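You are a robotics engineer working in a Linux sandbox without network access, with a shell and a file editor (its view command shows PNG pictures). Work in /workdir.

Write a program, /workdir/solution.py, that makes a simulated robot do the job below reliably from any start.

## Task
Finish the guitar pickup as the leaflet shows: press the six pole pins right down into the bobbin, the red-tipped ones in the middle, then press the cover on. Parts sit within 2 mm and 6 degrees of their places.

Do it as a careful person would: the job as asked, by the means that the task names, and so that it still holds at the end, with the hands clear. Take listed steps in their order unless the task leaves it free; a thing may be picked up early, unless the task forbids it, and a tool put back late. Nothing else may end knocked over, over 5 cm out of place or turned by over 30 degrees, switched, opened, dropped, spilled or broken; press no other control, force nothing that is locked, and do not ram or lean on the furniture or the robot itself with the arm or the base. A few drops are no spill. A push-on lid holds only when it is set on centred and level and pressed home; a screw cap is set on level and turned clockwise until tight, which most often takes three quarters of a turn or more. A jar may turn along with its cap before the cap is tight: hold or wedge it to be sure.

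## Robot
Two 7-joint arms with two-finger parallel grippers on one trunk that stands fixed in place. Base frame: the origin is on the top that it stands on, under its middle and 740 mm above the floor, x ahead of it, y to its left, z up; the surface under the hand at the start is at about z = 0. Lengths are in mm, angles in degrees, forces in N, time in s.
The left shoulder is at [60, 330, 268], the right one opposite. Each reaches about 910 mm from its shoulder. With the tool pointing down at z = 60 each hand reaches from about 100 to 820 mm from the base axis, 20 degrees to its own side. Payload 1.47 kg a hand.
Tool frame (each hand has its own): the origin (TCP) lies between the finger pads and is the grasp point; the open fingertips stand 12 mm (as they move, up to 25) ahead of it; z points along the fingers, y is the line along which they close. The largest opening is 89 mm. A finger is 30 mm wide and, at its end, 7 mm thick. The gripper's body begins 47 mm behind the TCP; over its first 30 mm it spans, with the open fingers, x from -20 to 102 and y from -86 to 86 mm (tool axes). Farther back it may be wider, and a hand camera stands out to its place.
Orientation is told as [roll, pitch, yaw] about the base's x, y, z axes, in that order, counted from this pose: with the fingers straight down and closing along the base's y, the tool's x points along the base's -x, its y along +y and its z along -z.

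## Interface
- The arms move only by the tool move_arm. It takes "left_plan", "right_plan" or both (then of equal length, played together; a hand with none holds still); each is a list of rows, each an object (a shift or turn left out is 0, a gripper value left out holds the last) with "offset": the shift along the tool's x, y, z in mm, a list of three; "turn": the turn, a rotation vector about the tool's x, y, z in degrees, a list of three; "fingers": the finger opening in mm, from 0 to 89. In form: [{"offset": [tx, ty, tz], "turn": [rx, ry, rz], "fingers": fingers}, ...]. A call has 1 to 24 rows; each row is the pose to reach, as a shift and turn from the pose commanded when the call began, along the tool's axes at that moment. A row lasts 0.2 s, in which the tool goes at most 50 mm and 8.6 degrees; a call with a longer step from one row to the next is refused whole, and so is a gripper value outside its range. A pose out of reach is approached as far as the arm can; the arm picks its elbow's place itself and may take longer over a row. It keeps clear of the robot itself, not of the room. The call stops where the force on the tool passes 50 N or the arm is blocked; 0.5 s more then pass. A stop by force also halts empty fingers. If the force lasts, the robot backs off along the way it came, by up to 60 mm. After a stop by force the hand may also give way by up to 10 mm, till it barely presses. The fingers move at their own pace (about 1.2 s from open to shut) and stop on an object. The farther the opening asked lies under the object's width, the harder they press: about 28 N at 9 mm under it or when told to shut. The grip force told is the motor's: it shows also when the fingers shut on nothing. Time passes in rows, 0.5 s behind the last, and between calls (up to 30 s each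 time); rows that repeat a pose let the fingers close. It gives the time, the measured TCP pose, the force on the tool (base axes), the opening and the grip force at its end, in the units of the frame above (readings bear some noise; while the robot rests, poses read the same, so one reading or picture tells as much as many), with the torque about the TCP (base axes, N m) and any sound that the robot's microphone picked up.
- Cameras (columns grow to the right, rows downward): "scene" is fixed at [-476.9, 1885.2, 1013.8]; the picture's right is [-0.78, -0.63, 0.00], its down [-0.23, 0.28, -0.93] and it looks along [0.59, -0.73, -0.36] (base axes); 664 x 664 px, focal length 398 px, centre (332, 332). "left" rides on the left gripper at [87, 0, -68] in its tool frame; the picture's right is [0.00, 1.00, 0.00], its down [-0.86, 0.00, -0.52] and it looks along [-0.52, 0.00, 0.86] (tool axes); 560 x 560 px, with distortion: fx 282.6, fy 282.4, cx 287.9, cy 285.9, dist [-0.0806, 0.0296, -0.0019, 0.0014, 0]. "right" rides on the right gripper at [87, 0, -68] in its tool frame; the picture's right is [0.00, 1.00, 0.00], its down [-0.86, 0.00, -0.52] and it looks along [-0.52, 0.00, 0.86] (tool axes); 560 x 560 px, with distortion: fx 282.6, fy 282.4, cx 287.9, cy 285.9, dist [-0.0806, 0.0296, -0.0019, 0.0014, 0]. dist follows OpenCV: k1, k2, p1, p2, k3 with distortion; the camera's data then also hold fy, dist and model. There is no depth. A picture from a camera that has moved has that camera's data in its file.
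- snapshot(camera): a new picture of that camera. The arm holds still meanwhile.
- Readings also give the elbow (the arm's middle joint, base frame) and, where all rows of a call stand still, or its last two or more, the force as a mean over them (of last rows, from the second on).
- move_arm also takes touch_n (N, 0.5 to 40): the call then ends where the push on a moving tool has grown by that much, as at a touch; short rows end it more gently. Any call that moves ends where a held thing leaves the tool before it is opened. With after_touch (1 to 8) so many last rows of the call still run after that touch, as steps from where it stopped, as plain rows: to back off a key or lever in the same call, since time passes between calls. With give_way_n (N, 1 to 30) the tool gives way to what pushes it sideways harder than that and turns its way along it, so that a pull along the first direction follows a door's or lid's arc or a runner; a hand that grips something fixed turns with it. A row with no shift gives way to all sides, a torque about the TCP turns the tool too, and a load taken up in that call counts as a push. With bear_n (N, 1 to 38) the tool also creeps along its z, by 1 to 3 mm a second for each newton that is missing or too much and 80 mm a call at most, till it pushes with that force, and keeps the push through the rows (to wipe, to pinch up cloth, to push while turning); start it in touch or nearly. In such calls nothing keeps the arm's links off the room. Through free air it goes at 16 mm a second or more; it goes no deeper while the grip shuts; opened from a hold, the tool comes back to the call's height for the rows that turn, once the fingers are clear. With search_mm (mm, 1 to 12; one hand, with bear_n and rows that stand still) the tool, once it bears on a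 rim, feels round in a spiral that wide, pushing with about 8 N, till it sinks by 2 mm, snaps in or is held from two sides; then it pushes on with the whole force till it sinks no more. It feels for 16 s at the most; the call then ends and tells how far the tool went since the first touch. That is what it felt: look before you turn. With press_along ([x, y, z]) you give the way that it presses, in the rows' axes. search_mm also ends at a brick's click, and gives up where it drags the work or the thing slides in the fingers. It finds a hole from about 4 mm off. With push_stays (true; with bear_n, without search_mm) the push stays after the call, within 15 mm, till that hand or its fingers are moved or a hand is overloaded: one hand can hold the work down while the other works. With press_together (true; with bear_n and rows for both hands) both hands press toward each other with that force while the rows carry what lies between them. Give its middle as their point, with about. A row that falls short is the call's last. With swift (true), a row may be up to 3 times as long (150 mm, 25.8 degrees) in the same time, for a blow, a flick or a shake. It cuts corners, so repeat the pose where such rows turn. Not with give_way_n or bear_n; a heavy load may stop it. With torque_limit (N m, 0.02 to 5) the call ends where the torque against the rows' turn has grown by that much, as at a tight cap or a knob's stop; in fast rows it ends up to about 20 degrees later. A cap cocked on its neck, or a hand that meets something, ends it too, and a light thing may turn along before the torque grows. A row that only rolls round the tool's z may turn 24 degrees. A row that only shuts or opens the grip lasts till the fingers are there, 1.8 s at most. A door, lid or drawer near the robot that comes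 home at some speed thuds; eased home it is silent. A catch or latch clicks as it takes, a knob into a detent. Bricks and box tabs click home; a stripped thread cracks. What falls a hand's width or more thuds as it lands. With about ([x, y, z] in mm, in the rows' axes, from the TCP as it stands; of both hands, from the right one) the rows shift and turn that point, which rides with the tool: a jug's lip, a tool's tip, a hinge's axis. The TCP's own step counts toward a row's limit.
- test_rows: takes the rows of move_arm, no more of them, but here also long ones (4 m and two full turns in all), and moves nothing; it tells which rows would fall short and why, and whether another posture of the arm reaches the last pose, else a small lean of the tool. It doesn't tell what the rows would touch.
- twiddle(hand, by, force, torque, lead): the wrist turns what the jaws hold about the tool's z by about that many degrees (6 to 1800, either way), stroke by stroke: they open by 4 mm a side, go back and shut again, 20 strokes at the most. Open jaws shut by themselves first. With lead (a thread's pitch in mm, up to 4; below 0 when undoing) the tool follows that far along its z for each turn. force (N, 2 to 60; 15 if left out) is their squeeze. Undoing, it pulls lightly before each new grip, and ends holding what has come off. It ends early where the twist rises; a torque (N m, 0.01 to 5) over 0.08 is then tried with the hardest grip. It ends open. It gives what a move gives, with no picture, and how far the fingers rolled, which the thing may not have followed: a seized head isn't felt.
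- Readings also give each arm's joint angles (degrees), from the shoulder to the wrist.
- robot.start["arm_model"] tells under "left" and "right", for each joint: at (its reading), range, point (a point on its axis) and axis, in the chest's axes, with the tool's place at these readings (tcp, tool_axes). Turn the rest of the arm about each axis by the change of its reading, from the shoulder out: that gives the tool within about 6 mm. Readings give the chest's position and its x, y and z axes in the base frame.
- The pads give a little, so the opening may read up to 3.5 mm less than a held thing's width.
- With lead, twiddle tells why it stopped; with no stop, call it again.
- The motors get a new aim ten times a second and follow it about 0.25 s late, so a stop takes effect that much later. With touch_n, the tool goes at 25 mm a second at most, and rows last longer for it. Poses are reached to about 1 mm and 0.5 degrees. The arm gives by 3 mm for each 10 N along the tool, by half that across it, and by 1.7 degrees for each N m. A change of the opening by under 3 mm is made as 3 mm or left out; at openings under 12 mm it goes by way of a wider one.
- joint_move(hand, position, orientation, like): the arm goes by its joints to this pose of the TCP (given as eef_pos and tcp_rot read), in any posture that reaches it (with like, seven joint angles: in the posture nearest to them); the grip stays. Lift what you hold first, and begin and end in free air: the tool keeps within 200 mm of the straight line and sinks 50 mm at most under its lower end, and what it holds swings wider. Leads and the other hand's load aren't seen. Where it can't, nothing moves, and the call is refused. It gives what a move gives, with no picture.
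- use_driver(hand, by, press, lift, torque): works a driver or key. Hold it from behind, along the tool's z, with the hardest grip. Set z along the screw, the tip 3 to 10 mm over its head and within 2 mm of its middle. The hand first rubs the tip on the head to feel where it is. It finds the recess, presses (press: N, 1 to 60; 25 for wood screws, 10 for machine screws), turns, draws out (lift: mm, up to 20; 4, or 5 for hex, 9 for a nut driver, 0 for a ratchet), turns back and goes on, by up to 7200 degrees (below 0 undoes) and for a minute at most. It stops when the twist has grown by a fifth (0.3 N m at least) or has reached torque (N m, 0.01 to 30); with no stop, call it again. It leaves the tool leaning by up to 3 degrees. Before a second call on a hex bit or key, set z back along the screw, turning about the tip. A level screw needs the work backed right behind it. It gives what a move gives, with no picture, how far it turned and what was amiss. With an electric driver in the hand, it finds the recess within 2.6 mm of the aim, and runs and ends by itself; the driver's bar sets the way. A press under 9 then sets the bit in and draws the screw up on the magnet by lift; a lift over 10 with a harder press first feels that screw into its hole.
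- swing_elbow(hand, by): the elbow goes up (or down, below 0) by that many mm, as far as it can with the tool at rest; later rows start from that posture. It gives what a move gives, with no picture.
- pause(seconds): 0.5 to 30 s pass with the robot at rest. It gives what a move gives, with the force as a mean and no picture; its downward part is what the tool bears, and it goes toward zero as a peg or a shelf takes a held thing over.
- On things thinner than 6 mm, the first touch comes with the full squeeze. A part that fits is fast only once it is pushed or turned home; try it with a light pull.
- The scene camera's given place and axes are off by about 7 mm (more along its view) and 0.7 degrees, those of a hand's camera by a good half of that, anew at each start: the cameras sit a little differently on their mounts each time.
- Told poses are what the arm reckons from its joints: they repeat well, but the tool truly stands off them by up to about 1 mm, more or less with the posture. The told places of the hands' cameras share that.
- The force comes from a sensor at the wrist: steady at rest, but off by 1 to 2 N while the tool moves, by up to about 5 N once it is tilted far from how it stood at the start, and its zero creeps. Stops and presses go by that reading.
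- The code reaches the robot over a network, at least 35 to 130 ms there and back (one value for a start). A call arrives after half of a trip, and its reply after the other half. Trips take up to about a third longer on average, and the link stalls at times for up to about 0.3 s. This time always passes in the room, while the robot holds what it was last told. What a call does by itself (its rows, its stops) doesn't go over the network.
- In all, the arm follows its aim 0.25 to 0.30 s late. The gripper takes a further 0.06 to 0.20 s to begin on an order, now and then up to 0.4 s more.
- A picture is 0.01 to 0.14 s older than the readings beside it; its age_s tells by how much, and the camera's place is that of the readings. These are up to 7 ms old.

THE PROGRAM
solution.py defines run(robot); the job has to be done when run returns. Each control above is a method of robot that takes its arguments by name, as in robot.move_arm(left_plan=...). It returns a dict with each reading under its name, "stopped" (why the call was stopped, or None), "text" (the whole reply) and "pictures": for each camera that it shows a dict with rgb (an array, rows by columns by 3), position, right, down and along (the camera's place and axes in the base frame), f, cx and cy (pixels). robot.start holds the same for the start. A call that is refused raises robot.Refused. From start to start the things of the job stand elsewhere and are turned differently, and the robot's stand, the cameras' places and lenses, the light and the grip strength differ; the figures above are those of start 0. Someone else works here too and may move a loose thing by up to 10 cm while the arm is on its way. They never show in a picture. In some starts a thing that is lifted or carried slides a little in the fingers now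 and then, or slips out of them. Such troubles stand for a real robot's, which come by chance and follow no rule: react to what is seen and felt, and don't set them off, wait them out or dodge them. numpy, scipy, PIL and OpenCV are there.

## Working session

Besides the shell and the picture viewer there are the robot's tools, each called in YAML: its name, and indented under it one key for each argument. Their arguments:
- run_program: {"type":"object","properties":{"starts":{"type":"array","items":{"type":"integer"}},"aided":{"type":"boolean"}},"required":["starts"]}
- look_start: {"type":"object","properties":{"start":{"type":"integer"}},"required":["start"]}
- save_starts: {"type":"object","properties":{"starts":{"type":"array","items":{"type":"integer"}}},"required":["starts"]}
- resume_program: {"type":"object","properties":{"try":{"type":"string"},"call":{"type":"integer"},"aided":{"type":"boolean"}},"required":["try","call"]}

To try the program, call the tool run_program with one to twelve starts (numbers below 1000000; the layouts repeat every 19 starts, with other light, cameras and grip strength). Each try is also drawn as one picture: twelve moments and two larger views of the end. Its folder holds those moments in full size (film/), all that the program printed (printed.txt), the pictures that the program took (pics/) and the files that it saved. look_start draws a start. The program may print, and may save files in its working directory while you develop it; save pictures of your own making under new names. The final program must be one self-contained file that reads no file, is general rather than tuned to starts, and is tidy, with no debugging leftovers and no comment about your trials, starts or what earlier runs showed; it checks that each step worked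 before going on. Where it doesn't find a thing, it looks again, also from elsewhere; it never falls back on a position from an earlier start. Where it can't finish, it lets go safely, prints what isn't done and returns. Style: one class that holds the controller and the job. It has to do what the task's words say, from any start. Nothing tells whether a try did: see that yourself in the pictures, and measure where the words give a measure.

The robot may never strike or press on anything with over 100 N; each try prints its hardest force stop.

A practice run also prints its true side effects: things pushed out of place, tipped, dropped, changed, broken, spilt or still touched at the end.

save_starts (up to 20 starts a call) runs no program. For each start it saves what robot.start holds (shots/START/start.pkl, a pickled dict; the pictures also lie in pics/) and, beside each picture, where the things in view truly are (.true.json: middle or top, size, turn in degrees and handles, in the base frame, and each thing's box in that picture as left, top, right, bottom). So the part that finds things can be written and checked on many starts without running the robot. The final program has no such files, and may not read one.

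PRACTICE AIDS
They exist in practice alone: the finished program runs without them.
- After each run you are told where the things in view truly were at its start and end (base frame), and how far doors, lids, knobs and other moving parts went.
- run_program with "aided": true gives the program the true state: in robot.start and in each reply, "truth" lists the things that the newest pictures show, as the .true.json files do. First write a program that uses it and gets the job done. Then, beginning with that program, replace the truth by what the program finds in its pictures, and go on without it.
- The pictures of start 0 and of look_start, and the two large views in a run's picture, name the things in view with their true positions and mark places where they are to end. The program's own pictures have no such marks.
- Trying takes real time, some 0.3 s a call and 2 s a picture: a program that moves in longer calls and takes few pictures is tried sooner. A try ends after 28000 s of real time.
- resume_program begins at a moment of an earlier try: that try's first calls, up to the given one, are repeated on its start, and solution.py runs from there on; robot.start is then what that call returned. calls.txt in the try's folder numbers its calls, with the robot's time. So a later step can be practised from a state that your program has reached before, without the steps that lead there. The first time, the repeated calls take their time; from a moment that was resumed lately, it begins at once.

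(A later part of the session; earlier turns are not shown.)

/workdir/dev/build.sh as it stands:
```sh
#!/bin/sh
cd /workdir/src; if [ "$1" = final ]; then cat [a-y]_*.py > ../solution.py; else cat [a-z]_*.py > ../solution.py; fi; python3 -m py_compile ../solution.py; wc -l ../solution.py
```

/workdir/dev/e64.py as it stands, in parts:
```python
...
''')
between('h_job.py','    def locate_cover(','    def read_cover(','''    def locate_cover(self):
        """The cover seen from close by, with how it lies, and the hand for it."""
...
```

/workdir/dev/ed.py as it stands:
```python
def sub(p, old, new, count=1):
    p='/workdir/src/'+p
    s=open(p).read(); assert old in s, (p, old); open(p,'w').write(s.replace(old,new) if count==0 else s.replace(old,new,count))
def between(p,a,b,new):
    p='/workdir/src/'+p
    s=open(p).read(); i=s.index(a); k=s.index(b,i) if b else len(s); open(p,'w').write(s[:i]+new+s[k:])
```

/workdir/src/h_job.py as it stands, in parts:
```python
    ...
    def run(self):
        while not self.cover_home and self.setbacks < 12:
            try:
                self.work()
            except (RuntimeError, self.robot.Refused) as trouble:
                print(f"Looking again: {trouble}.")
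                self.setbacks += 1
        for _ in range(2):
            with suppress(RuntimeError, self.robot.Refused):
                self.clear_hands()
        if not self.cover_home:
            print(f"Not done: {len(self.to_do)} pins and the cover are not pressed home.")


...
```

run_program:
  starts: [436,341,437]
  aided: true

```text
start 436: the program ran to its end; ended at 958 s after 624 calls; force stops 0; side effects: none; picture: runs/046_start436/film.png
truly, at the start (base frame, mm): clamped pickup bobbin middle [256.0, -210.0, 29.0], turned -110.0 degrees; plain pole pin middle [229.0, -53.0, 22.0], turned -91.0 degrees; plain pole pin middle [228.0, -101.0, 22.0], turned -91.0 degrees; red-tipped pole pin middle [229.0, -77.0, 23.0], turned -91.0 degrees; red-tipped pole pin middle [338.0, -134.0, 13.0], turned -110.0 degrees; plain pole pin middle [272.0, -11.0, 3.0], turned 69.0 degrees; plain pole pin middle [301.0, -80.0, 13.0], turned 121.0 degrees; cream pickup cover middle [249.0, -407.0, 14.0], turned -146.0 degrees; pickup leaflet middle [520.0, -311.0, 133.0], turned -96.0 degrees; pickup board middle [253.0, -207.0, 9.0], turned -91.0 degrees
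truly, at the end (base frame, mm): clamped pickup bobbin middle [257.0, -210.0, 29.0], turned -110.0 degrees; plain pole pin middle [251.0, -225.0, 41.0], turned -110.0 degrees; plain pole pin middle [262.0, -196.0, 41.0], turned -110.0 degrees; red-tipped pole pin middle [255.0, -215.0, 42.0], turned -110.0 degrees; red-tipped pole pin middle [258.0, -205.0, 42.0], turned -131.0 degrees; plain pole pin middle [248.0, -235.0, 41.0], turned 168.0 degrees; plain pole pin middle [265.0, -186.0, 41.0], turned -132.0 degrees; cream pickup cover middle [257.0, -210.0, 41.0], turned 70.0 degrees; pickup board middle [253.0, -207.0, 9.0], turned -91.0 degrees; pickup leaflet middle [520.0, -311.0, 133.0], turned -96.0 degrees

start 341: the program ran to its end; ended at 1174 s after 719 calls; force stops 0; side effects: none; picture: runs/046_start341/film.png
truly, at the start (base frame, mm): clamped pickup bobbin middle [256.0, -210.0, 29.0], turned -110.0 degrees; plain pole pin middle [228.0, -100.0, 22.0], turned -90.0 degrees; red-tipped pole pin middle [338.0, -134.0, 13.0], turned -110.0 degrees; plain pole pin middle [301.0, -80.0, 13.0], turned 121.0 degrees; cream pickup cover middle [250.0, -407.0, 14.0], turned -146.0 degrees; pickup leaflet middle [520.0, -311.0, 133.0], turned -96.0 degrees; pickup board middle [253.0, -207.0, 9.0], turned -90.0 degrees
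truly, at the end (base frame, mm): clamped pickup bobbin middle [257.0, -210.0, 29.0], turned -110.0 degrees; plain pole pin middle [251.0, -225.0, 41.0], turned -110.0 degrees; plain pole pin middle [262.0, -195.0, 41.0], turned -110.0 degrees; red-tipped pole pin middle [255.0, -215.0, 42.0], turned -108.0 degrees; red-tipped pole pin middle [258.0, -205.0, 42.0], turned -131.0 degrees; plain pole pin middle [266.0, -186.0, 41.0], turned 164.0 degrees; plain pole pin middle [248.0, -234.0, 41.0], turned -74.0 degrees; cream pickup cover middle [257.0, -210.0, 41.0], turned 70.0 degrees; pickup board middle [254.0, -207.0, 9.0], turned -90.0 degrees; pickup leaflet middle [520.0, -311.0, 133.0], turned -96.0 degrees
Looking again: the fingers didn't get the plain pin.
Looking again: the plain pin left the fingers.

start 437: the program ran to its end; ended at 827 s after 443 calls; force stops 0; side effects: none; picture: runs/046_start437/film.png
truly, at the start (base frame, mm): clamped pickup bobbin middle [297.0, -76.0, 29.0], turned -138.0 degrees; plain pole pin middle [217.0, 157.0, 22.0], turned -85.0 degrees; plain pole pin middle [222.0, 109.0, 22.0], turned -85.0 degrees; red-tipped pole pin middle [219.0, 133.0, 23.0], turned -85.0 degrees; red-tipped pole pin middle [253.0, 112.0, 23.0], turned -85.0 degrees; plain pole pin middle [317.0, 160.0, 13.0], turned 5.0 degrees; plain pole pin middle [251.0, 136.0, 22.0], turned -85.0 degrees; cream pickup cover middle [305.0, -202.0, 10.0], turned -1.0 degrees; pickup leaflet middle [510.0, -57.0, 133.0], turned -94.0 degrees; pickup board middle [257.0, 6.0, 9.0], turned -85.0 degrees
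truly, at the end (base frame, mm): clamped pickup bobbin middle [297.0, -77.0, 29.0], turned -138.0 degrees; plain pole pin middle [285.0, -87.0, 41.0], turned -153.0 degrees; plain pole pin middle [277.0, -94.0, 41.0], turned 69.0 degrees; red-tipped pole pin middle [293.0, -80.0, 42.0], turned 43.0 degrees; red-tipped pole pin middle [301.0, -73.0, 42.0], turned -138.0 degrees; plain pole pin middle [316.0, -59.0, 41.0], turned -124.0 degrees; plain pole pin middle [308.0, -66.0, 41.0], turned 69.0 degrees; cream pickup cover middle [297.0, -77.0, 41.0], turned -138.0 degrees; pickup leaflet middle [510.0, -57.0, 133.0], turned -94.0 degrees; pickup board middle [257.0, 5.0, 9.0], turned -85.0 degrees
```

```bash
cd /workdir/dev; python - <<'E'
from ed import *
sub('h_job.py','''            print(f"Not done: {len(self.to_do)} pins and the cover are not pressed home.")
''','''            pins = [f"the {kind} pin of hole {index + 1}" for index, kind in self.to_do]
            print(f"Not pressed home: {', '.join([*pins, 'the cover'])}.")
''')
E
cd ..; awk 'length>120 {print FILENAME": "FNR}' src/[a-y]_*.py; sh dev/build.sh final; python -c "import solution"; grep -n "truth\|pickle\|open(" solution.py; cp solution.py dev/final_v4.py
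```

```text
1447 ../solution.py
```

run_program:
  starts: [512,513,514,515,516,517,518,519,520,521,522,523]

```text
start 512: the program ran to its end; ended at 1488 s after 843 calls; force stops 0; side effects: none; picture: runs/047_start512/film.png
truly, at the start (base frame, mm): clamped pickup bobbin middle [256.0, -210.0, 29.0], turned -110.0 degrees; plain pole pin middle [229.0, -53.0, 22.0], turned -91.0 degrees; plain pole pin middle [228.0, -101.0, 22.0], turned -91.0 degrees; red-tipped pole pin middle [229.0, -77.0, 23.0], turned -91.0 degrees; red-tipped pole pin middle [338.0, -134.0, 13.0], turned -110.0 degrees; plain pole pin middle [272.0, -11.0, 3.0], turned 69.0 degrees; plain pole pin middle [301.0, -80.0, 13.0], turned 121.0 degrees; cream pickup cover middle [249.0, -407.0, 14.0], turned -146.0 degrees; pickup leaflet middle [520.0, -311.0, 133.0], turned -96.0 degrees; pickup board middle [253.0, -207.0, 9.0], turned -91.0 degrees
truly, at the end (base frame, mm): clamped pickup bobbin middle [256.0, -210.0, 29.0], turned -110.0 degrees; plain pole pin middle [251.0, -225.0, 41.0], turned -110.0 degrees; plain pole pin middle [262.0, -196.0, 41.0], turned -112.0 degrees; red-tipped pole pin middle [255.0, -215.0, 42.0], turned -111.0 degrees; red-tipped pole pin middle [258.0, -205.0, 42.0], turned -123.0 degrees; plain pole pin middle [265.0, -186.0, 41.0], turned 168.0 degrees; plain pole pin middle [247.0, -235.0, 41.0], turned -131.0 degrees; cream pickup cover middle [256.0, -210.0, 41.0], turned -110.0 degrees; pickup board middle [253.0, -207.0, 9.0], turned -91.0 degrees; pickup leaflet middle [520.0, -311.0, 133.0], turned -96.0 degrees
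Looking again: the plain pin left the fingers.
Looking again: the plain pin left the fingers.
Looking again: the cover left the fingers.

start 513: the program ran to its end; ended at 744 s after 409 calls; force stops 0; side effects: none; picture: runs/047_start513/film.png
truly, at the start (base frame, mm): clamped pickup bobbin middle [297.0, -76.0, 29.0], turned -138.0 degrees; plain pole pin middle [217.0, 157.0, 22.0], turned -85.0 degrees; plain pole pin middle [221.0, 109.0, 22.0], turned -85.0 degrees; red-tipped pole pin middle [219.0, 133.0, 23.0], turned -85.0 degrees; red-tipped pole pin middle [253.0, 112.0, 23.0], turned -85.0 degrees; plain pole pin middle [317.0, 160.0, 13.0], turned 6.0 degrees; plain pole pin middle [251.0, 136.0, 22.0], turned -85.0 degrees; cream pickup cover middle [306.0, -202.0, 10.0], turned -1.0 degrees; pickup leaflet middle [510.0, -57.0, 133.0], turned -94.0 degrees; pickup board middle [257.0, 6.0, 9.0], turned -85.0 degrees
truly, at the end (base frame, mm): clamped pickup bobbin middle [297.0, -76.0, 29.0], turned -138.0 degrees; plain pole pin middle [285.0, -87.0, 41.0], turned -153.0 degrees; plain pole pin middle [278.0, -94.0, 41.0], turned -137.0 degrees; red-tipped pole pin middle [301.0, -73.0, 42.0], turned 133.0 degrees; red-tipped pole pin middle [293.0, -80.0, 42.0], turned -137.0 degrees; plain pole pin middle [316.0, -59.0, 41.0], turned -145.0 degrees; plain pole pin middle [308.0, -66.0, 41.0], turned -138.0 degrees; cream pickup cover middle [297.0, -76.0, 41.0], turned -138.0 degrees; pickup board middle [257.0, 6.0, 9.0], turned -85.0 degrees; pickup leaflet middle [510.0, -57.0, 133.0], turned -94.0 degrees; guitar body board middle [232.0, -10.0, -162.0], turned -90.0 degrees; ukulele board middle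 [228.0, -10.0, -261.0], turned -90.0 degrees
truly, parts that move: brown carton left bottom flap turns from 90 (shut) to 0 (open) degrees: -1.1 at the start, -1.1 to -1.1 on the way, -1.1 at the end; brown carton right bottom flap turns from 90 (shut) to 0 (open) degrees: 1 at the start, 1 to 1 on the way, 1 at the end

start 514: the program ran to its end; ended at 642 s after 391 calls; force stops 0; side effects: none; picture: runs/047_start514/film.png
truly, at the start (base frame, mm): clamped pickup bobbin middle [248.0, -106.0, 29.0], turned -88.0 degrees; plain pole pin middle [228.0, 47.0, 22.0], turned -88.0 degrees; plain pole pin middle [229.0, -1.0, 22.0], turned -88.0 degrees; red-tipped pole pin middle [228.0, 23.0, 23.0], turned -88.0 degrees; red-tipped pole pin middle [261.0, 0.0, 23.0], turned -88.0 degrees; plain pole pin middle [329.0, 82.0, 13.0], turned -127.0 degrees; plain pole pin middle [260.0, 24.0, 22.0], turned -88.0 degrees; cream pickup cover middle [310.0, -219.0, 17.0], turned -142.0 degrees; pickup leaflet middle [547.0, -94.0, 133.0], turned -92.0 degrees; pickup board middle [258.0, -106.0, 9.0], turned -88.0 degrees
truly, at the end (base frame, mm): clamped pickup bobbin middle [248.0, -107.0, 29.0], turned -88.0 degrees; plain pole pin middle [248.0, -91.0, 41.0], turned -88.0 degrees; plain pole pin middle [247.0, -81.0, 41.0], turned -89.0 degrees; red-tipped pole pin middle [248.0, -112.0, 42.0], turned -89.0 degrees; red-tipped pole pin middle [248.0, -102.0, 42.0], turned -70.0 degrees; plain pole pin middle [249.0, -133.0, 41.0], turned -93.0 degrees; plain pole pin middle [249.0, -122.0, 41.0], turned -89.0 degrees; cream pickup cover middle [248.0, -107.0, 41.0], turned -89.0 degrees; pickup board middle [258.0, -106.0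, 9.0], turned -88.0 degrees; pickup leaflet middle [547.0, -94.0, 133.0], turned -92.0 degrees
Looking again: the fingers didn't get the cover.

start 515: the program ran to its end; ended at 841 s after 480 calls; force stops 0; side effects: none; picture: runs/047_start515/film.png
truly, at the start (base frame, mm): clamped pickup bobbin middle [244.0, -30.0, 29.0], turned -170.0 degrees; plain pole pin middle [230.0, 151.0, 22.0], turned -90.0 degrees; plain pole pin middle [243.0, 75.0, 13.0], turned -86.0 degrees; red-tipped pole pin middle [200.0, 165.0, 13.0], turned -85.0 degrees; red-tipped pole pin middle [262.0, 103.0, 23.0], turned -90.0 degrees; plain pole pin middle [317.0, 145.0, 13.0], turned -99.0 degrees; plain pole pin middle [262.0, 127.0, 22.0], turned -90.0 degrees; cream pickup cover middle [252.0, -179.0, 17.0], turned 108.0 degrees; pickup leaflet middle [516.0, -118.0, 133.0], turned -85.0 degrees; pickup board middle [256.0, -3.0, 9.0], turned -90.0 degrees
truly, at the end (base frame, mm): clamped pickup bobbin middle [244.0, -30.0, 29.0], turned -170.0 degrees; plain pole pin middle [229.0, -33.0, 41.0], turned 179.0 degrees; plain pole pin middle [218.0, -35.0, 41.0], turned -135.0 degrees; red-tipped pole pin middle [249.0, -30.0, 42.0], turned -167.0 degrees; red-tipped pole pin middle [239.0, -31.0, 42.0], turned -169.0 degrees; plain pole pin middle [270.0, -26.0, 41.0], turned 171.0 degrees; plain pole pin middle [259.0, -28.0, 41.0], turned -170.0 degrees; cream pickup cover middle [244.0, -30.0, 41.0], turned 10.0 degrees; pickup board middle [256.0, -3.0, 9.0], turned -90.0 degrees; pickup leaflet middle [516.0, -118.0, 133.0], turned -85.0 degrees

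start 516: the program ran to its end; ended at 1524 s after 777 calls; force stops 0; side effects: none; picture: runs/047_start516/film.png
truly, at the start (base frame, mm): clamped pickup bobbin middle [243.0, -65.0, 29.0], turned -95.0 degrees; plain pole pin middle [239.0, 90.0, 22.0], turned -95.0 degrees; plain pole pin middle [235.0, 42.0, 22.0], turned -95.0 degrees; red-tipped pole pin middle [237.0, 66.0, 23.0], turned -95.0 degrees; red-tipped pole pin middle [276.0, 22.0, 13.0], turned -107.0 degrees; plain pole pin middle [336.0, 51.0, 13.0], turned 176.0 degrees; plain pole pin middle [313.0, 44.0, 13.0], turned 138.0 degrees; cream pickup cover middle [183.0, -182.0, 17.0], turned -123.0 degrees; pickup leaflet middle [517.0, -200.0, 133.0], turned -99.0 degrees; pickup board middle [253.0, -65.0, 9.0], turned -95.0 degrees
truly, at the end (base frame, mm): clamped pickup bobbin middle [241.0, -84.0, 29.0], turned -95.0 degrees; plain pole pin middle [240.0, -100.0, 41.0], turned -95.0 degrees; plain pole pin middle [242.0, -68.0, 41.0], turned -94.0 degrees; red-tipped pole pin middle [241.0, -89.0, 42.0], turned -95.0 degrees; red-tipped pole pin middle [242.0, -79.0, 42.0], turned -116.0 degrees; plain pole pin middle [243.0, -58.0, 41.0], turned 99.0 degrees; plain pole pin middle [239.0, -110.0, 41.0], turned -111.0 degrees; cream pickup cover middle [241.0, -84.0, 41.0], turned -94.0 degrees; pickup board middle [253.0, -66.0, 9.0], turned -95.0 degrees; pickup leaflet middle [517.0, -200.0, 133.0], turned -99.0 degrees
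Looking again: the plain pin left the fingers.
Looking again: the plain pin left the fingers.
Looking again: the plain pin left the fingers.

start 517: the program ran to its end; ended at 1306 s after 673 calls; force stops 0; side effects: none; picture: runs/047_start517/film.png
truly, at the start (base frame, mm): clamped pickup bobbin middle [245.0, -10.0, 29.0], turned -90.0 degrees; plain pole pin middle [221.0, 73.0, 13.0], turned -119.0 degrees; red-tipped pole pin middle [210.0, 161.0, 13.0], turned 74.0 degrees; red-tipped pole pin middle [261.0, 96.0, 23.0], turned -90.0 degrees; plain pole pin middle [303.0, 191.0, 3.0], turned -158.0 degrees; plain pole pin middle [300.0, 102.0, 13.0], turned -124.0 degrees; cream pickup cover middle [210.0, -121.0, 17.0], turned 6.0 degrees; pickup leaflet middle [517.0, -84.0, 133.0], turned -77.0 degrees; pickup board middle [255.0, -10.0, 9.0], turned -90.0 degrees
truly, at the end (base frame, mm): clamped pickup bobbin middle [245.0, -30.0, 29.0], turned -90.0 degrees; plain pole pin middle [245.0, -14.0, 41.0], turned 122.0 degrees; plain pole pin middle [245.0, -56.0, 41.0], turned -113.0 degrees; red-tipped pole pin middle [245.0, -35.0, 42.0], turned 94.0 degrees; red-tipped pole pin middle [245.0, -24.0, 42.0], turned 90.0 degrees; plain pole pin middle [245.0, -45.0, 41.0], turned -83.0 degrees; plain pole pin middle [245.0, -3.0, 41.0], turned 70.0 degrees; cream pickup cover middle [245.0, -30.0, 41.0], turned -89.0 degrees; pickup board middle [255.0, -10.0, 9.0], turned -90.0 degrees; pickup leaflet middle [517.0, -84.0, 133.0], turned -77.0 degrees
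Looking again: the plain pin left the fingers.

start 518: the program ran to its end; ended at 887 s after 482 calls; force stops 0; side effects: none; picture: runs/047_start518/film.png
truly, at the start (base frame, mm): clamped pickup bobbin middle [246.0, -23.0, 29.0], turned -90.0 degrees; plain pole pin middle [229.0, 131.0, 22.0], turned -90.0 degrees; plain pole pin middle [229.0, 83.0, 22.0], turned -90.0 degrees; red-tipped pole pin middle [261.0, 83.0, 23.0], turned -90.0 degrees; plain pole pin middle [326.0, 192.0, 3.0], turned 11.0 degrees; plain pole pin middle [299.0, 96.0, 13.0], turned -155.0 degrees; cream pickup cover middle [233.0, -185.0, 17.0], turned -4.0 degrees; pickup leaflet middle [512.0, -107.0, 133.0], turned -102.0 degrees; pickup board middle [256.0, -23.0, 9.0], turned -90.0 degrees
truly, at the end (base frame, mm): clamped pickup bobbin middle [246.0, -23.0, 29.0], turned -90.0 degrees; plain pole pin middle [246.0, -8.0, 41.0], turned -180.0 degrees; plain pole pin middle [246.0, -39.0, 41.0], turned -90.0 degrees; red-tipped pole pin middle [246.0, -29.0, 42.0], turned 71.0 degrees; red-tipped pole pin middle [246.0, -18.0, 42.0], turned 89.0 degrees; plain pole pin middle [246.0, 3.0, 41.0], turned -76.0 degrees; plain pole pin middle [246.0, -49.0, 41.0], turned -110.0 degrees; cream pickup cover middle [246.0, -23.0, 41.0], turned 90.0 degrees; pickup board middle [256.0, -23.0, 9.0], turned -90.0 degrees; pickup leaflet middle [512.0, -107.0, 133.0], turned -102.0 degrees

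start 519: the program ran to its end; ended at 873 s after 493 calls; force stops 0; side effects: none; picture: runs/047_start519/film.png
truly, at the start (base frame, mm): clamped pickup bobbin middle [245.0, -110.0, 29.0], turned -90.0 degrees; plain pole pin middle [229.0, 44.0, 22.0], turned -90.0 degrees; plain pole pin middle [229.0, -4.0, 22.0], turned -90.0 degrees; red-tipped pole pin middle [229.0, 20.0, 23.0], turned -90.0 degrees; red-tipped pole pin middle [261.0, -4.0, 23.0], turned -90.0 degrees; plain pole pin middle [318.0, 79.0, 13.0], turned -123.0 degrees; plain pole pin middle [261.0, 20.0, 22.0], turned -90.0 degrees; cream pickup cover middle [273.0, -222.0, 17.0], turned -43.0 degrees; pickup leaflet middle [526.0, -12.0, 133.0], turned -81.0 degrees; pickup board middle [255.0, -110.0, 9.0], turned -90.0 degrees
truly, at the end (base frame, mm): clamped pickup bobbin middle [245.0, -110.0, 29.0], turned -90.0 degrees; plain pole pin middle [245.0, -95.0, 41.0], turned -90.0 degrees; plain pole pin middle [245.0, -84.0, 41.0], turned -91.0 degrees; red-tipped pole pin middle [245.0, -115.0, 42.0], turned -89.0 degrees; red-tipped pole pin middle [245.0, -105.0, 42.0], turned -90.0 degrees; plain pole pin middle [245.0, -136.0, 41.0], turned -49.0 degrees; plain pole pin middle [245.0, -126.0, 41.0], turned -63.0 degrees; cream pickup cover middle [245.0, -110.0, 41.0], turned -90.0 degrees; pickup board middle [255.0, -110.0, 9.0], turned -90.0 degrees; pickup leaflet middle [526.0, -12.0, 133.0], turned -81.0 degrees
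Looking again: the plain pin left the fingers.
Looking again: the fingers didn't get the plain pin.
Looking again: the plain pin left the fingers.

start 520: the program ran to its end; ended at 1207 s after 632 calls; force stops 0; side effects: none; picture: runs/047_start520/film.png
truly, at the start (base frame, mm): clamped pickup bobbin middle [272.0, -115.0, 29.0], turned -63.0 degrees; plain pole pin middle [209.0, 48.0, 13.0], turned 179.0 degrees; plain pole pin middle [229.0, -4.0, 22.0], turned -90.0 degrees; red-tipped pole pin middle [164.0, 31.0, 3.0], turned 92.0 degrees; red-tipped pole pin middle [261.0, -4.0, 23.0], turned -90.0 degrees; plain pole pin middle [287.0, 74.0, 13.0], turned -30.0 degrees; plain pole pin middle [261.0, 20.0, 22.0], turned -90.0 degrees; cream pickup cover middle [279.0, -272.0, 17.0], turned 157.0 degrees; pickup leaflet middle [538.0, -174.0, 133.0], turned -96.0 degrees; pickup board middle [255.0, -110.0, 9.0], turned -90.0 degrees
truly, at the end (base frame, mm): clamped pickup bobbin middle [272.0, -115.0, 29.0], turned -63.0 degrees; plain pole pin middle [284.0, -138.0, 41.0], turned -120.0 degrees; plain pole pin middle [279.0, -129.0, 41.0], turned -63.0 degrees; red-tipped pole pin middle [275.0, -120.0, 42.0], turned -169.0 degrees; red-tipped pole pin middle [270.0, -111.0, 42.0], turned -62.0 degrees; plain pole pin middle [260.0, -92.0, 41.0], turned -82.0 degrees; plain pole pin middle [265.0, -101.0, 41.0], turned -62.0 degrees; cream pickup cover middle [272.0, -115.0, 41.0], turned 116.0 degrees; pickup board middle [255.0, -110.0, 9.0], turned -90.0 degrees; pickup leaflet middle [538.0, -174.0, 133.0], turned -96.0 degrees
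Looking again: the fingers didn't get the red pin.
Looking again: the plain pin left the fingers.
Looking again: the plain pin left the fingers.

start 521: the program ran to its end; ended at 1137 s after 631 calls; force stops 0; side effects: none; picture: runs/047_start521/film.png
truly, at the start (base frame, mm): clamped pickup bobbin middle [245.0, -160.0, 29.0], turned -90.0 degrees; plain pole pin middle [275.0, 14.0, 13.0], turned 35.0 degrees; cream pickup cover middle [287.0, -273.0, 17.0], turned 59.0 degrees; pickup leaflet middle [523.0, -212.0, 133.0], turned -73.0 degrees; pickup board middle [255.0, -160.0, 9.0], turned -90.0 degrees
truly, at the end (base frame, mm): clamped pickup bobbin middle [246.0, -178.0, 29.0], turned -90.0 degrees; plain pole pin middle [246.0, -152.0, 41.0], turned -119.0 degrees; plain pole pin middle [246.0, -194.0, 41.0], turned -65.0 degrees; red-tipped pole pin middle [246.0, -173.0, 42.0], turned -47.0 degrees; red-tipped pole pin middle [246.0, -184.0, 42.0], turned -113.0 degrees; plain pole pin middle [246.0, -204.0, 41.0], turned -100.0 degrees; plain pole pin middle [246.0, -163.0, 41.0], turned -90.0 degrees; cream pickup cover middle [246.0, -178.0, 41.0], turned 90.0 degrees; pickup board middle [255.0, -160.0, 9.0], turned -90.0 degrees; pickup leaflet middle [523.0, -212.0, 133.0], turned -73.0 degrees
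Looking again: the red pin left the fingers.
Looking again: the fingers didn't get the red pin.

start 522: the program ran to its end; ended at 1063 s after 598 calls; force stops 0; side effects: none; picture: runs/047_start522/film.png
truly, at the start (base frame, mm): clamped pickup bobbin middle [223.0, -67.0, 29.0], turned -144.0 degrees; plain pole pin middle [211.0, 134.0, 13.0], turned -112.0 degrees; plain pole pin middle [228.0, 63.0, 22.0], turned -92.0 degrees; red-tipped pole pin middle [228.0, 87.0, 23.0], turned -92.0 degrees; red-tipped pole pin middle [260.0, 62.0, 23.0], turned -92.0 degrees; plain pole pin middle [335.0, 96.0, 13.0], turned 118.0 degrees; plain pole pin middle [286.0, 75.0, 13.0], turned -137.0 degrees; cream pickup cover middle [163.0, -217.0, 17.0], turned -49.0 degrees; pickup leaflet middle [528.0, -64.0, 133.0], turned -87.0 degrees; pickup board middle [250.0, -44.0, 9.0], turned -92.0 degrees
truly, at the end (base frame, mm): clamped pickup bobbin middle [223.0, -68.0, 29.0], turned -144.0 degrees; plain pole pin middle [244.0, -52.0, 41.0], turned -43.0 degrees; plain pole pin middle [211.0, -77.0, 41.0], turned -143.0 degrees; red-tipped pole pin middle [228.0, -64.0, 42.0], turned -144.0 degrees; red-tipped pole pin middle [219.0, -71.0, 42.0], turned -143.0 degrees; plain pole pin middle [202.0, -83.0, 41.0], turned 107.0 degrees; plain pole pin middle [236.0, -58.0, 41.0], turned -163.0 degrees; cream pickup cover middle [223.0, -68.0, 41.0], turned 36.0 degrees; pickup board middle [250.0, -44.0, 9.0], turned -92.0 degrees; pickup leaflet middle [528.0, -64.0, 133.0], turned -87.0 degrees
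Looking again: the fingers didn't get the plain pin.
Looking again: the cover left the fingers.

start 523: the program ran to its end; ended at 666 s after 446 calls; force stops 0; side effects: none; picture: runs/047_start523/film.png
truly, at the start (base frame, mm): clamped pickup bobbin middle [207.0, -19.0, 29.0], turned -167.0 degrees; red-tipped pole pin middle [206.0, 57.0, 23.0], turned -89.0 degrees; plain pole pin middle [243.0, 98.0, 13.0], turned 73.0 degrees; plain pole pin middle [206.0, 81.0, 22.0], turned -89.0 degrees; cream pickup cover middle [173.0, -226.0, 17.0], turned -56.0 degrees; pickup leaflet middle [481.0, -57.0, 133.0], turned -81.0 degrees; pickup board middle [202.0, -49.0, 9.0], turned -89.0 degrees
truly, at the end (base frame, mm): clamped pickup bobbin middle [208.0, -19.0, 29.0], turned -167.0 degrees; plain pole pin middle [192.0, -22.0, 41.0], turned 13.0 degrees; plain pole pin middle [182.0, -25.0, 41.0], turned 45.0 degrees; red-tipped pole pin middle [213.0, -18.0, 42.0], turned -167.0 degrees; red-tipped pole pin middle [202.0, -20.0, 42.0], turned -168.0 degrees; plain pole pin middle [233.0, -13.0, 41.0], turned -139.0 degrees; plain pole pin middle [223.0, -15.0, 41.0], turned -167.0 degrees; cream pickup cover middle [208.0, -19.0, 41.0], turned -167.0 degrees; pickup board middle [202.0, -49.0, 9.0], turned -89.0 degrees; pickup leaflet middle [481.0, -57.0, 133.0], turned -81.0 degrees
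```

```bash
cd /workdir && cmp solution.py dev/final_v4.py && echo same && wc -l solution.py && python3 -c "import ast;ast.parse(open('solution.py').read());print('parses')" && grep -n "open(\|imread\|imwrite\|truth\|pickle\|np.load\|np.save" solution.py; grep -n "^class \|^def " solution.py; ls
```

```text
same
1447 solution.py
parses
45:class PickupJob:
1446:def run(robot):
__pycache__
dev
mont.py
pics
runs
shots
solution.py
src
start0
tab.py
```

run_program:
  starts: [524,525,526,527,528,529,530]

```text
start 524: the program ran to its end; ended at 808 s after 436 calls; force stops 0; side effects: none; picture: runs/048_start524/film.png
truly, at the start (base frame, mm): clamped pickup bobbin middle [249.0, -39.0, 29.0], turned -88.0 degrees; red-tipped pole pin middle [258.0, 41.0, 13.0], turned -108.0 degrees; plain pole pin middle [263.0, 146.0, 13.0], turned -177.0 degrees; plain pole pin middle [261.0, 91.0, 22.0], turned -88.0 degrees; cream pickup cover middle [205.0, -207.0, 17.0], turned 11.0 degrees; pickup leaflet middle [530.0, 58.0, 133.0], turned -88.0 degrees; pickup board middle [259.0, -39.0, 9.0], turned -88.0 degrees
truly, at the end (base frame, mm): clamped pickup bobbin middle [250.0, -57.0, 29.0], turned -88.0 degrees; plain pole pin middle [249.0, -42.0, 41.0], turned 91.0 degrees; plain pole pin middle [249.0, -31.0, 41.0], turned -88.0 degrees; red-tipped pole pin middle [249.0, -52.0, 42.0], turned -89.0 degrees; red-tipped pole pin middle [250.0, -62.0, 42.0], turned -122.0 degrees; plain pole pin middle [250.0, -83.0, 41.0], turned 96.0 degrees; plain pole pin middle [250.0, -73.0, 41.0], turned -88.0 degrees; cream pickup cover middle [250.0, -57.0, 41.0], turned 92.0 degrees; pickup board middle [259.0, -39.0, 9.0], turned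 -88.0 degrees; pickup leaflet middle [530.0, 58.0, 133.0], turned -88.0 degrees
Looking again: the red pin left the fingers.

start 525: the program ran to its end; ended at 526 s after 328 calls; force stops 0; side effects: none; picture: runs/048_start525/film.png
truly, at the start (base frame, mm): clamped pickup bobbin middle [245.0, -110.0, 29.0], turned -90.0 degrees; plain pole pin middle [229.0, 44.0, 22.0], turned -90.0 degrees; plain pole pin middle [229.0, -4.0, 22.0], turned -90.0 degrees; red-tipped pole pin middle [229.0, 20.0, 23.0], turned -90.0 degrees; red-tipped pole pin middle [330.0, -86.0, 13.0], turned -126.0 degrees; plain pole pin middle [261.0, 44.0, 22.0], turned -90.0 degrees; plain pole pin middle [261.0, 20.0, 22.0], turned -90.0 degrees; cream pickup cover middle [298.0, -279.0, 17.0], turned -10.0 degrees; pickup leaflet middle [513.0, -98.0, 133.0], turned -75.0 degrees; pickup board middle [255.0, -110.0, 9.0], turned -90.0 degrees
truly, at the end (base frame, mm): clamped pickup bobbin middle [245.0, -110.0, 29.0], turned -90.0 degrees; plain pole pin middle [245.0, -95.0, 41.0], turned -90.0 degrees; plain pole pin middle [245.0, -136.0, 41.0], turned -90.0 degrees; red-tipped pole pin middle [245.0, -105.0, 42.0], turned -90.0 degrees; red-tipped pole pin middle [245.0, -115.0, 42.0], turned -110.0 degrees; plain pole pin middle [245.0, -84.0, 41.0], turned -90.0 degrees; plain pole pin middle [245.0, -126.0, 41.0], turned -90.0 degrees; cream pickup cover middle [245.0, -110.0, 41.0], turned -90.0 degrees; pickup board middle [255.0, -110.0, 9.0], turned -90.0 degrees; pickup leaflet middle [513.0, -98.0, 133.0], turned -75.0 degrees

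start 526: the program ran to its end; ended at 825 s after 467 calls; force stops 0; side effects: none; picture: runs/048_start526/film.png
truly, at the start (base frame, mm): clamped pickup bobbin middle [274.0, -226.0, 29.0], turned -87.0 degrees; plain pole pin middle [217.0, 19.0, 13.0], turned 4.0 degrees; plain pole pin middle [229.0, -54.0, 22.0], turned -90.0 degrees; red-tipped pole pin middle [229.0, -30.0, 23.0], turned -90.0 degrees; red-tipped pole pin middle [271.0, -107.0, 13.0], turned -42.0 degrees; plain pole pin middle [356.0, 6.0, 3.0], turned 50.0 degrees; plain pole pin middle [261.0, -30.0, 22.0], turned -90.0 degrees; cream pickup cover middle [312.0, -338.0, 17.0], turned -18.0 degrees; pickup leaflet middle [517.0, -42.0, 133.0], turned -102.0 degrees; pickup board middle [255.0, -160.0, 9.0], turned -90.0 degrees
truly, at the end (base frame, mm): clamped pickup bobbin middle [274.0, -226.0, 29.0], turned -87.0 degrees; plain pole pin middle [276.0, -252.0, 41.0], turned -77.0 degrees; plain pole pin middle [275.0, -242.0, 41.0], turned -87.0 degrees; red-tipped pole pin middle [274.0, -221.0, 42.0], turned -88.0 degrees; red-tipped pole pin middle [275.0, -231.0, 42.0], turned -79.0 degrees; plain pole pin middle [273.0, -200.0, 41.0], turned 9.0 degrees; plain pole pin middle [274.0, -211.0, 41.0], turned -87.0 degrees; cream pickup cover middle [274.0, -226.0, 41.0], turned -87.0 degrees; pickup board middle [255.0, -160.0, 9.0], turned -90.0 degrees; pickup leaflet middle [517.0, -42.0, 133.0], turned -102.0 degrees; guitar body board middle [232.0, -160.0, -162.0], turned -90.0 degrees
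Looking again: the fingers didn't get the red pin.

start 527: the program ran to its end; ended at 884 s after 517 calls; force stops 0; side effects: none; picture: runs/048_start527/film.png
truly, at the start (base frame, mm): clamped pickup bobbin middle [225.0, -74.0, 29.0], turned 12.0 degrees; plain pole pin middle [229.0, 144.0, 22.0], turned -90.0 degrees; plain pole pin middle [229.0, 96.0, 22.0], turned -90.0 degrees; red-tipped pole pin middle [150.0, 125.0, 3.0], turned 139.0 degrees; red-tipped pole pin middle [311.0, 67.0, 13.0], turned -78.0 degrees; plain pole pin middle [259.0, 201.0, 3.0], turned 159.0 degrees; plain pole pin middle [261.0, 120.0, 22.0], turned -90.0 degrees; cream pickup cover middle [234.0, -174.0, 17.0], turned 116.0 degrees; pickup leaflet middle [521.0, 40.0, 133.0], turned -103.0 degrees; pickup board middle [255.0, -10.0, 9.0], turned -90.0 degrees
truly, at the end (base frame, mm): clamped pickup bobbin middle [225.0, -74.0, 29.0], turned 12.0 degrees; plain pole pin middle [240.0, -71.0, 41.0], turned -179.0 degrees; plain pole pin middle [200.0, -80.0, 41.0], turned 167.0 degrees; red-tipped pole pin middle [230.0, -73.0, 42.0], turned 162.0 degrees; red-tipped pole pin middle [220.0, -75.0, 42.0], turned 14.0 degrees; plain pole pin middle [251.0, -69.0, 41.0], turned 22.0 degrees; plain pole pin middle [210.0, -77.0, 41.0], turned 169.0 degrees; cream pickup cover middle [225.0, -74.0, 41.0], turned 12.0 degrees; pickup board middle [255.0, -10.0, 9.0], turned -90.0 degrees; pickup leaflet middle [521.0, 40.0, 133.0], turned -103.0 degrees
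Looking again: the red pin left the fingers.

start 528: the program ran to its end; ended at 695 s after 390 calls; force stops 0; side effects: none; picture: runs/048_start528/film.png
truly, at the start (base frame, mm): clamped pickup bobbin middle [245.0, -10.0, 29.0], turned -90.0 degrees; plain pole pin middle [229.0, 144.0, 22.0], turned -90.0 degrees; plain pole pin middle [229.0, 96.0, 22.0], turned -90.0 degrees; red-tipped pole pin middle [229.0, 120.0, 23.0], turned -90.0 degrees; red-tipped pole pin middle [261.0, 96.0, 23.0], turned -90.0 degrees; plain pole pin middle [281.0, 158.0, 13.0], turned 4.0 degrees; plain pole pin middle [261.0, 120.0, 22.0], turned -90.0 degrees; cream pickup cover middle [271.0, -169.0, 17.0], turned -175.0 degrees; pickup leaflet middle [502.0, -74.0, 133.0], turned -86.0 degrees; pickup board middle [255.0, -10.0, 9.0], turned -90.0 degrees
truly, at the end (base frame, mm): clamped pickup bobbin middle [245.0, -10.0, 29.0], turned -90.0 degrees; plain pole pin middle [245.0, 5.0, 41.0], turned 79.0 degrees; plain pole pin middle [245.0, 16.0, 41.0], turned 65.0 degrees; red-tipped pole pin middle [245.0, -16.0, 42.0], turned 178.0 degrees; red-tipped pole pin middle [245.0, -5.0, 42.0], turned 72.0 degrees; plain pole pin middle [245.0, -36.0, 41.0], turned -81.0 degrees; plain pole pin middle [245.0, -26.0, 41.0], turned 63.0 degrees; cream pickup cover middle [245.0, -10.0, 41.0], turned -90.0 degrees; pickup board middle [255.0, -10.0, 9.0], turned -90.0 degrees; pickup leaflet middle [502.0, -74.0, 133.0], turned -86.0 degrees

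start 529: the program ran to its end; ended at 947 s after 508 calls; force stops 0; side effects: none; picture: runs/048_start529/film.png
truly, at the start (base frame, mm): clamped pickup bobbin middle [245.0, -60.0, 29.0], turned -90.0 degrees; plain pole pin middle [229.0, 94.0, 22.0], turned -90.0 degrees; plain pole pin middle [206.0, 27.0, 13.0], turned -30.0 degrees; red-tipped pole pin middle [229.0, 70.0, 23.0], turned -90.0 degrees; red-tipped pole pin middle [256.0, 22.0, 13.0], turned -144.0 degrees; plain pole pin middle [250.0, 139.0, 3.0], turned 94.0 degrees; plain pole pin middle [261.0, 70.0, 22.0], turned -90.0 degrees; cream pickup cover middle [314.0, -207.0, 17.0], turned 70.0 degrees; pickup leaflet middle [508.0, -65.0, 133.0], turned -101.0 degrees; pickup board middle [255.0, -60.0, 9.0], turned -90.0 degrees
truly, at the end (base frame, mm): clamped pickup bobbin middle [245.0, -78.0, 29.0], turned -90.0 degrees; plain pole pin middle [245.0, -62.0, 41.0], turned -90.0 degrees; plain pole pin middle [245.0, -104.0, 41.0], turned -117.0 degrees; red-tipped pole pin middle [245.0, -73.0, 42.0], turned -90.0 degrees; red-tipped pole pin middle [245.0, -83.0, 42.0], turned -89.0 degrees; plain pole pin middle [245.0, -52.0, 41.0], turned 68.0 degrees; plain pole pin middle [245.0, -93.0, 41.0], turned -91.0 degrees; cream pickup cover middle [245.0, -78.0, 41.0], turned 90.0 degrees; pickup board middle [255.0, -60.0, 9.0], turned -90.0 degrees; pickup leaflet middle [508.0, -65.0, 133.0], turned -101.0 degrees

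start 530: the program ran to its end; ended at 1023 s after 542 calls; force stops 0; side effects: none; picture: runs/048_start530/film.png
truly, at the start (base frame, mm): clamped pickup bobbin middle [253.0, -16.0, 29.0], turned -86.0 degrees; plain pole pin middle [234.0, 182.0, 3.0], turned -137.0 degrees; plain pole pin middle [230.0, 89.0, 22.0], turned -86.0 degrees; red-tipped pole pin middle [227.0, 155.0, 13.0], turned -123.0 degrees; red-tipped pole pin middle [315.0, 25.0, 13.0], turned 171.0 degrees; plain pole pin middle [310.0, 171.0, 13.0], turned -160.0 degrees; plain pole pin middle [260.0, 115.0, 22.0], turned -86.0 degrees; cream pickup cover middle [201.0, -128.0, 17.0], turned -6.0 degrees; pickup leaflet middle [547.0, 47.0, 133.0], turned -89.0 degrees; pickup board middle [263.0, -15.0, 9.0], turned -86.0 degrees
truly, at the end (base frame, mm): clamped pickup bobbin middle [253.0, -16.0, 29.0], turned -86.0 degrees; plain pole pin middle [251.0, 10.0, 41.0], turned 93.0 degrees; plain pole pin middle [254.0, -32.0, 41.0], turned -87.0 degrees; red-tipped pole pin middle [253.0, -21.0, 42.0], turned -172.0 degrees; red-tipped pole pin middle [252.0, -11.0, 42.0], turned 63.0 degrees; plain pole pin middle [254.0, -42.0, 41.0], turned -112.0 degrees; plain pole pin middle [252.0, -1.0, 41.0], turned 94.0 degrees; cream pickup cover middle [253.0, -16.0, 41.0], turned -86.0 degrees; pickup board middle [263.0, -16.0, 9.0], turned -86.0 degrees; pickup leaflet middle [547.0, 47.0, 133.0], turned -89.0 degrees; ukulele board middle [228.0, -10.0, -261.0], turned -90.0 degrees
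Looking again: the red pin left the fingers.
```

```bash
cd /workdir && for d in runs/047_start5* runs/048_start5*; do echo "== $d"; cat $d/printed.txt; done; ls runs/048_start524 runs/048_start524/film | head -40
```

```text
== runs/047_start512
Looking again: the plain pin left the fingers.
Looking again: the plain pin left the fingers.
Looking again: the cover left the fingers.
== runs/047_start513
== runs/047_start514
Looking again: the fingers didn't get the cover.
== runs/047_start515
== runs/047_start516
Looking again: the plain pin left the fingers.
Looking again: the plain pin left the fingers.
Looking again: the plain pin left the fingers.
== runs/047_start517
Looking again: the plain pin left the fingers.
== runs/047_start518
== runs/047_start519
Looking again: the plain pin left the fingers.
Looking again: the fingers didn't get the plain pin.
Looking again: the plain pin left the fingers.
== runs/047_start520
Looking again: the fingers didn't get the red pin.
Looking again: the plain pin left the fingers.
Looking again: the plain pin left the fingers.
== runs/047_start521
Looking again: the red pin left the fingers.
Looking again: the fingers didn't get the red pin.
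== runs/047_start522
Looking again: the fingers didn't get the plain pin.
Looking again: the cover left the fingers.
== runs/047_start523
== runs/048_start524
Looking again: the red pin left the fingers.
== runs/048_start525
== runs/048_start526
Looking again: the fingers didn't get the red pin.
== runs/048_start527
Looking again: the red pin left the fingers.
== runs/048_start528
== runs/048_start529
== runs/048_start530
Looking again: the red pin left the fingers.
runs/048_start524:
calls.txt
film
film.png
pics
printed.txt
solution.py

runs/048_start524/film:
00_0s.png
01_23s.png
02_69s.png
03_94s.png
04_142s.png
05_201s.png
06_254s.png
07_352s.png
08_437s.png
09_545s.png
10_753s.png
11_808s.png
```

View /workdir/runs/048_start524/film.png

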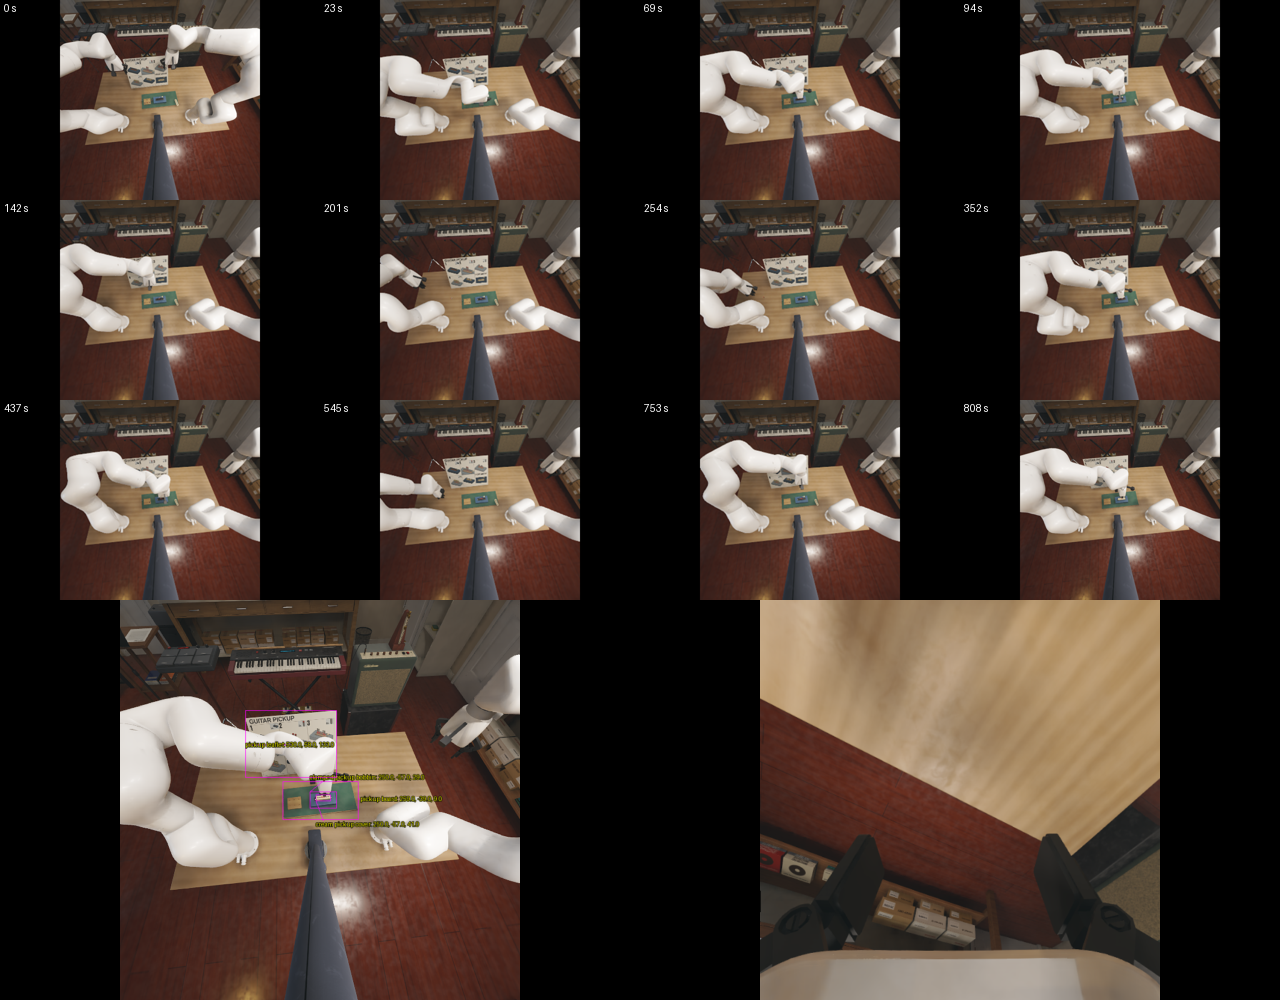

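```bash
cd /workdir && python3 - <<'E'
import glob
from PIL import Image, ImageDraw
ims=[]
for d in sorted(glob.glob('runs/048_start5*')):
    p=sorted(x for x in glob.glob(d+'/pics/*.png') if 'scene' not in x)[-1]
    im=Image.open(p).convert('RGB').resize((400,400)); ImageDraw.Draw(im).text((5,5),d[-3:]+' '+p.split('/')[-1],fill=(255,255,0)); ims.append(im)
M=Image.new('RGB',(1600,800))
for i,im in enumerate(ims): M.paste(im,(400*(i%4),400*(i//4)))
M.save('dev/end048.png')
E
grep -n "def .*slide\|def .*shift\|def .*make_room\|def .*free" solution.py; head -5 runs/048_start524/calls.txt | cut -c1-250; grep -n -i "slide" solution.py | head
```

```text
669:    def way_is_free(self, hand, start, end):
932:    def free_spots(self):
1013:        def room(grip, shift=0.0):
1 1.9 s move_arm
2 3.8 s move_arm
3 5.7 s joint_move
4 8.4 s joint_move
5 8.6 s snapshot
325:        """Slide points along their lines of sight to another height."""
993:            for skew, play, slide, flip in product(skews, (7, 3.5), range(-reach, reach + 1, 3), (0, 180)):
996:                cost = 0.04 * abs(slide) + (skew / 18) ** 2 + turned / 150 + (7 - play) / 7
997:                yield self.grip_at(floor + slide * rot[:, 0], rot, opening, cost, width=width, skew=skew)
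1007:        for yaw, slide in product(range(0, 360, 30), (0, -9, 9)):
1008:            rot, cost = self.attitude(pin.yaw + yaw), abs(slide) / 9 + 0.3 * bool(yaw % 90)
1009:            yield self.grip_at(pin.top - UP * 6 + slide * rot[:, 0], rot, 14, cost, width=PIN_WIDTH)
1103:        """Slide the block a little away from a pin, if that helps; whether it was done."""
1192:        """Level shifts in a honeycomb round the aim, the likeliest first; a part may slide along the fingers."""
1346:        for turned, width, slides in ((0, sides, range(-24, 25, 8)), (90, COVER[0], range(-12, 13, 4))):
```

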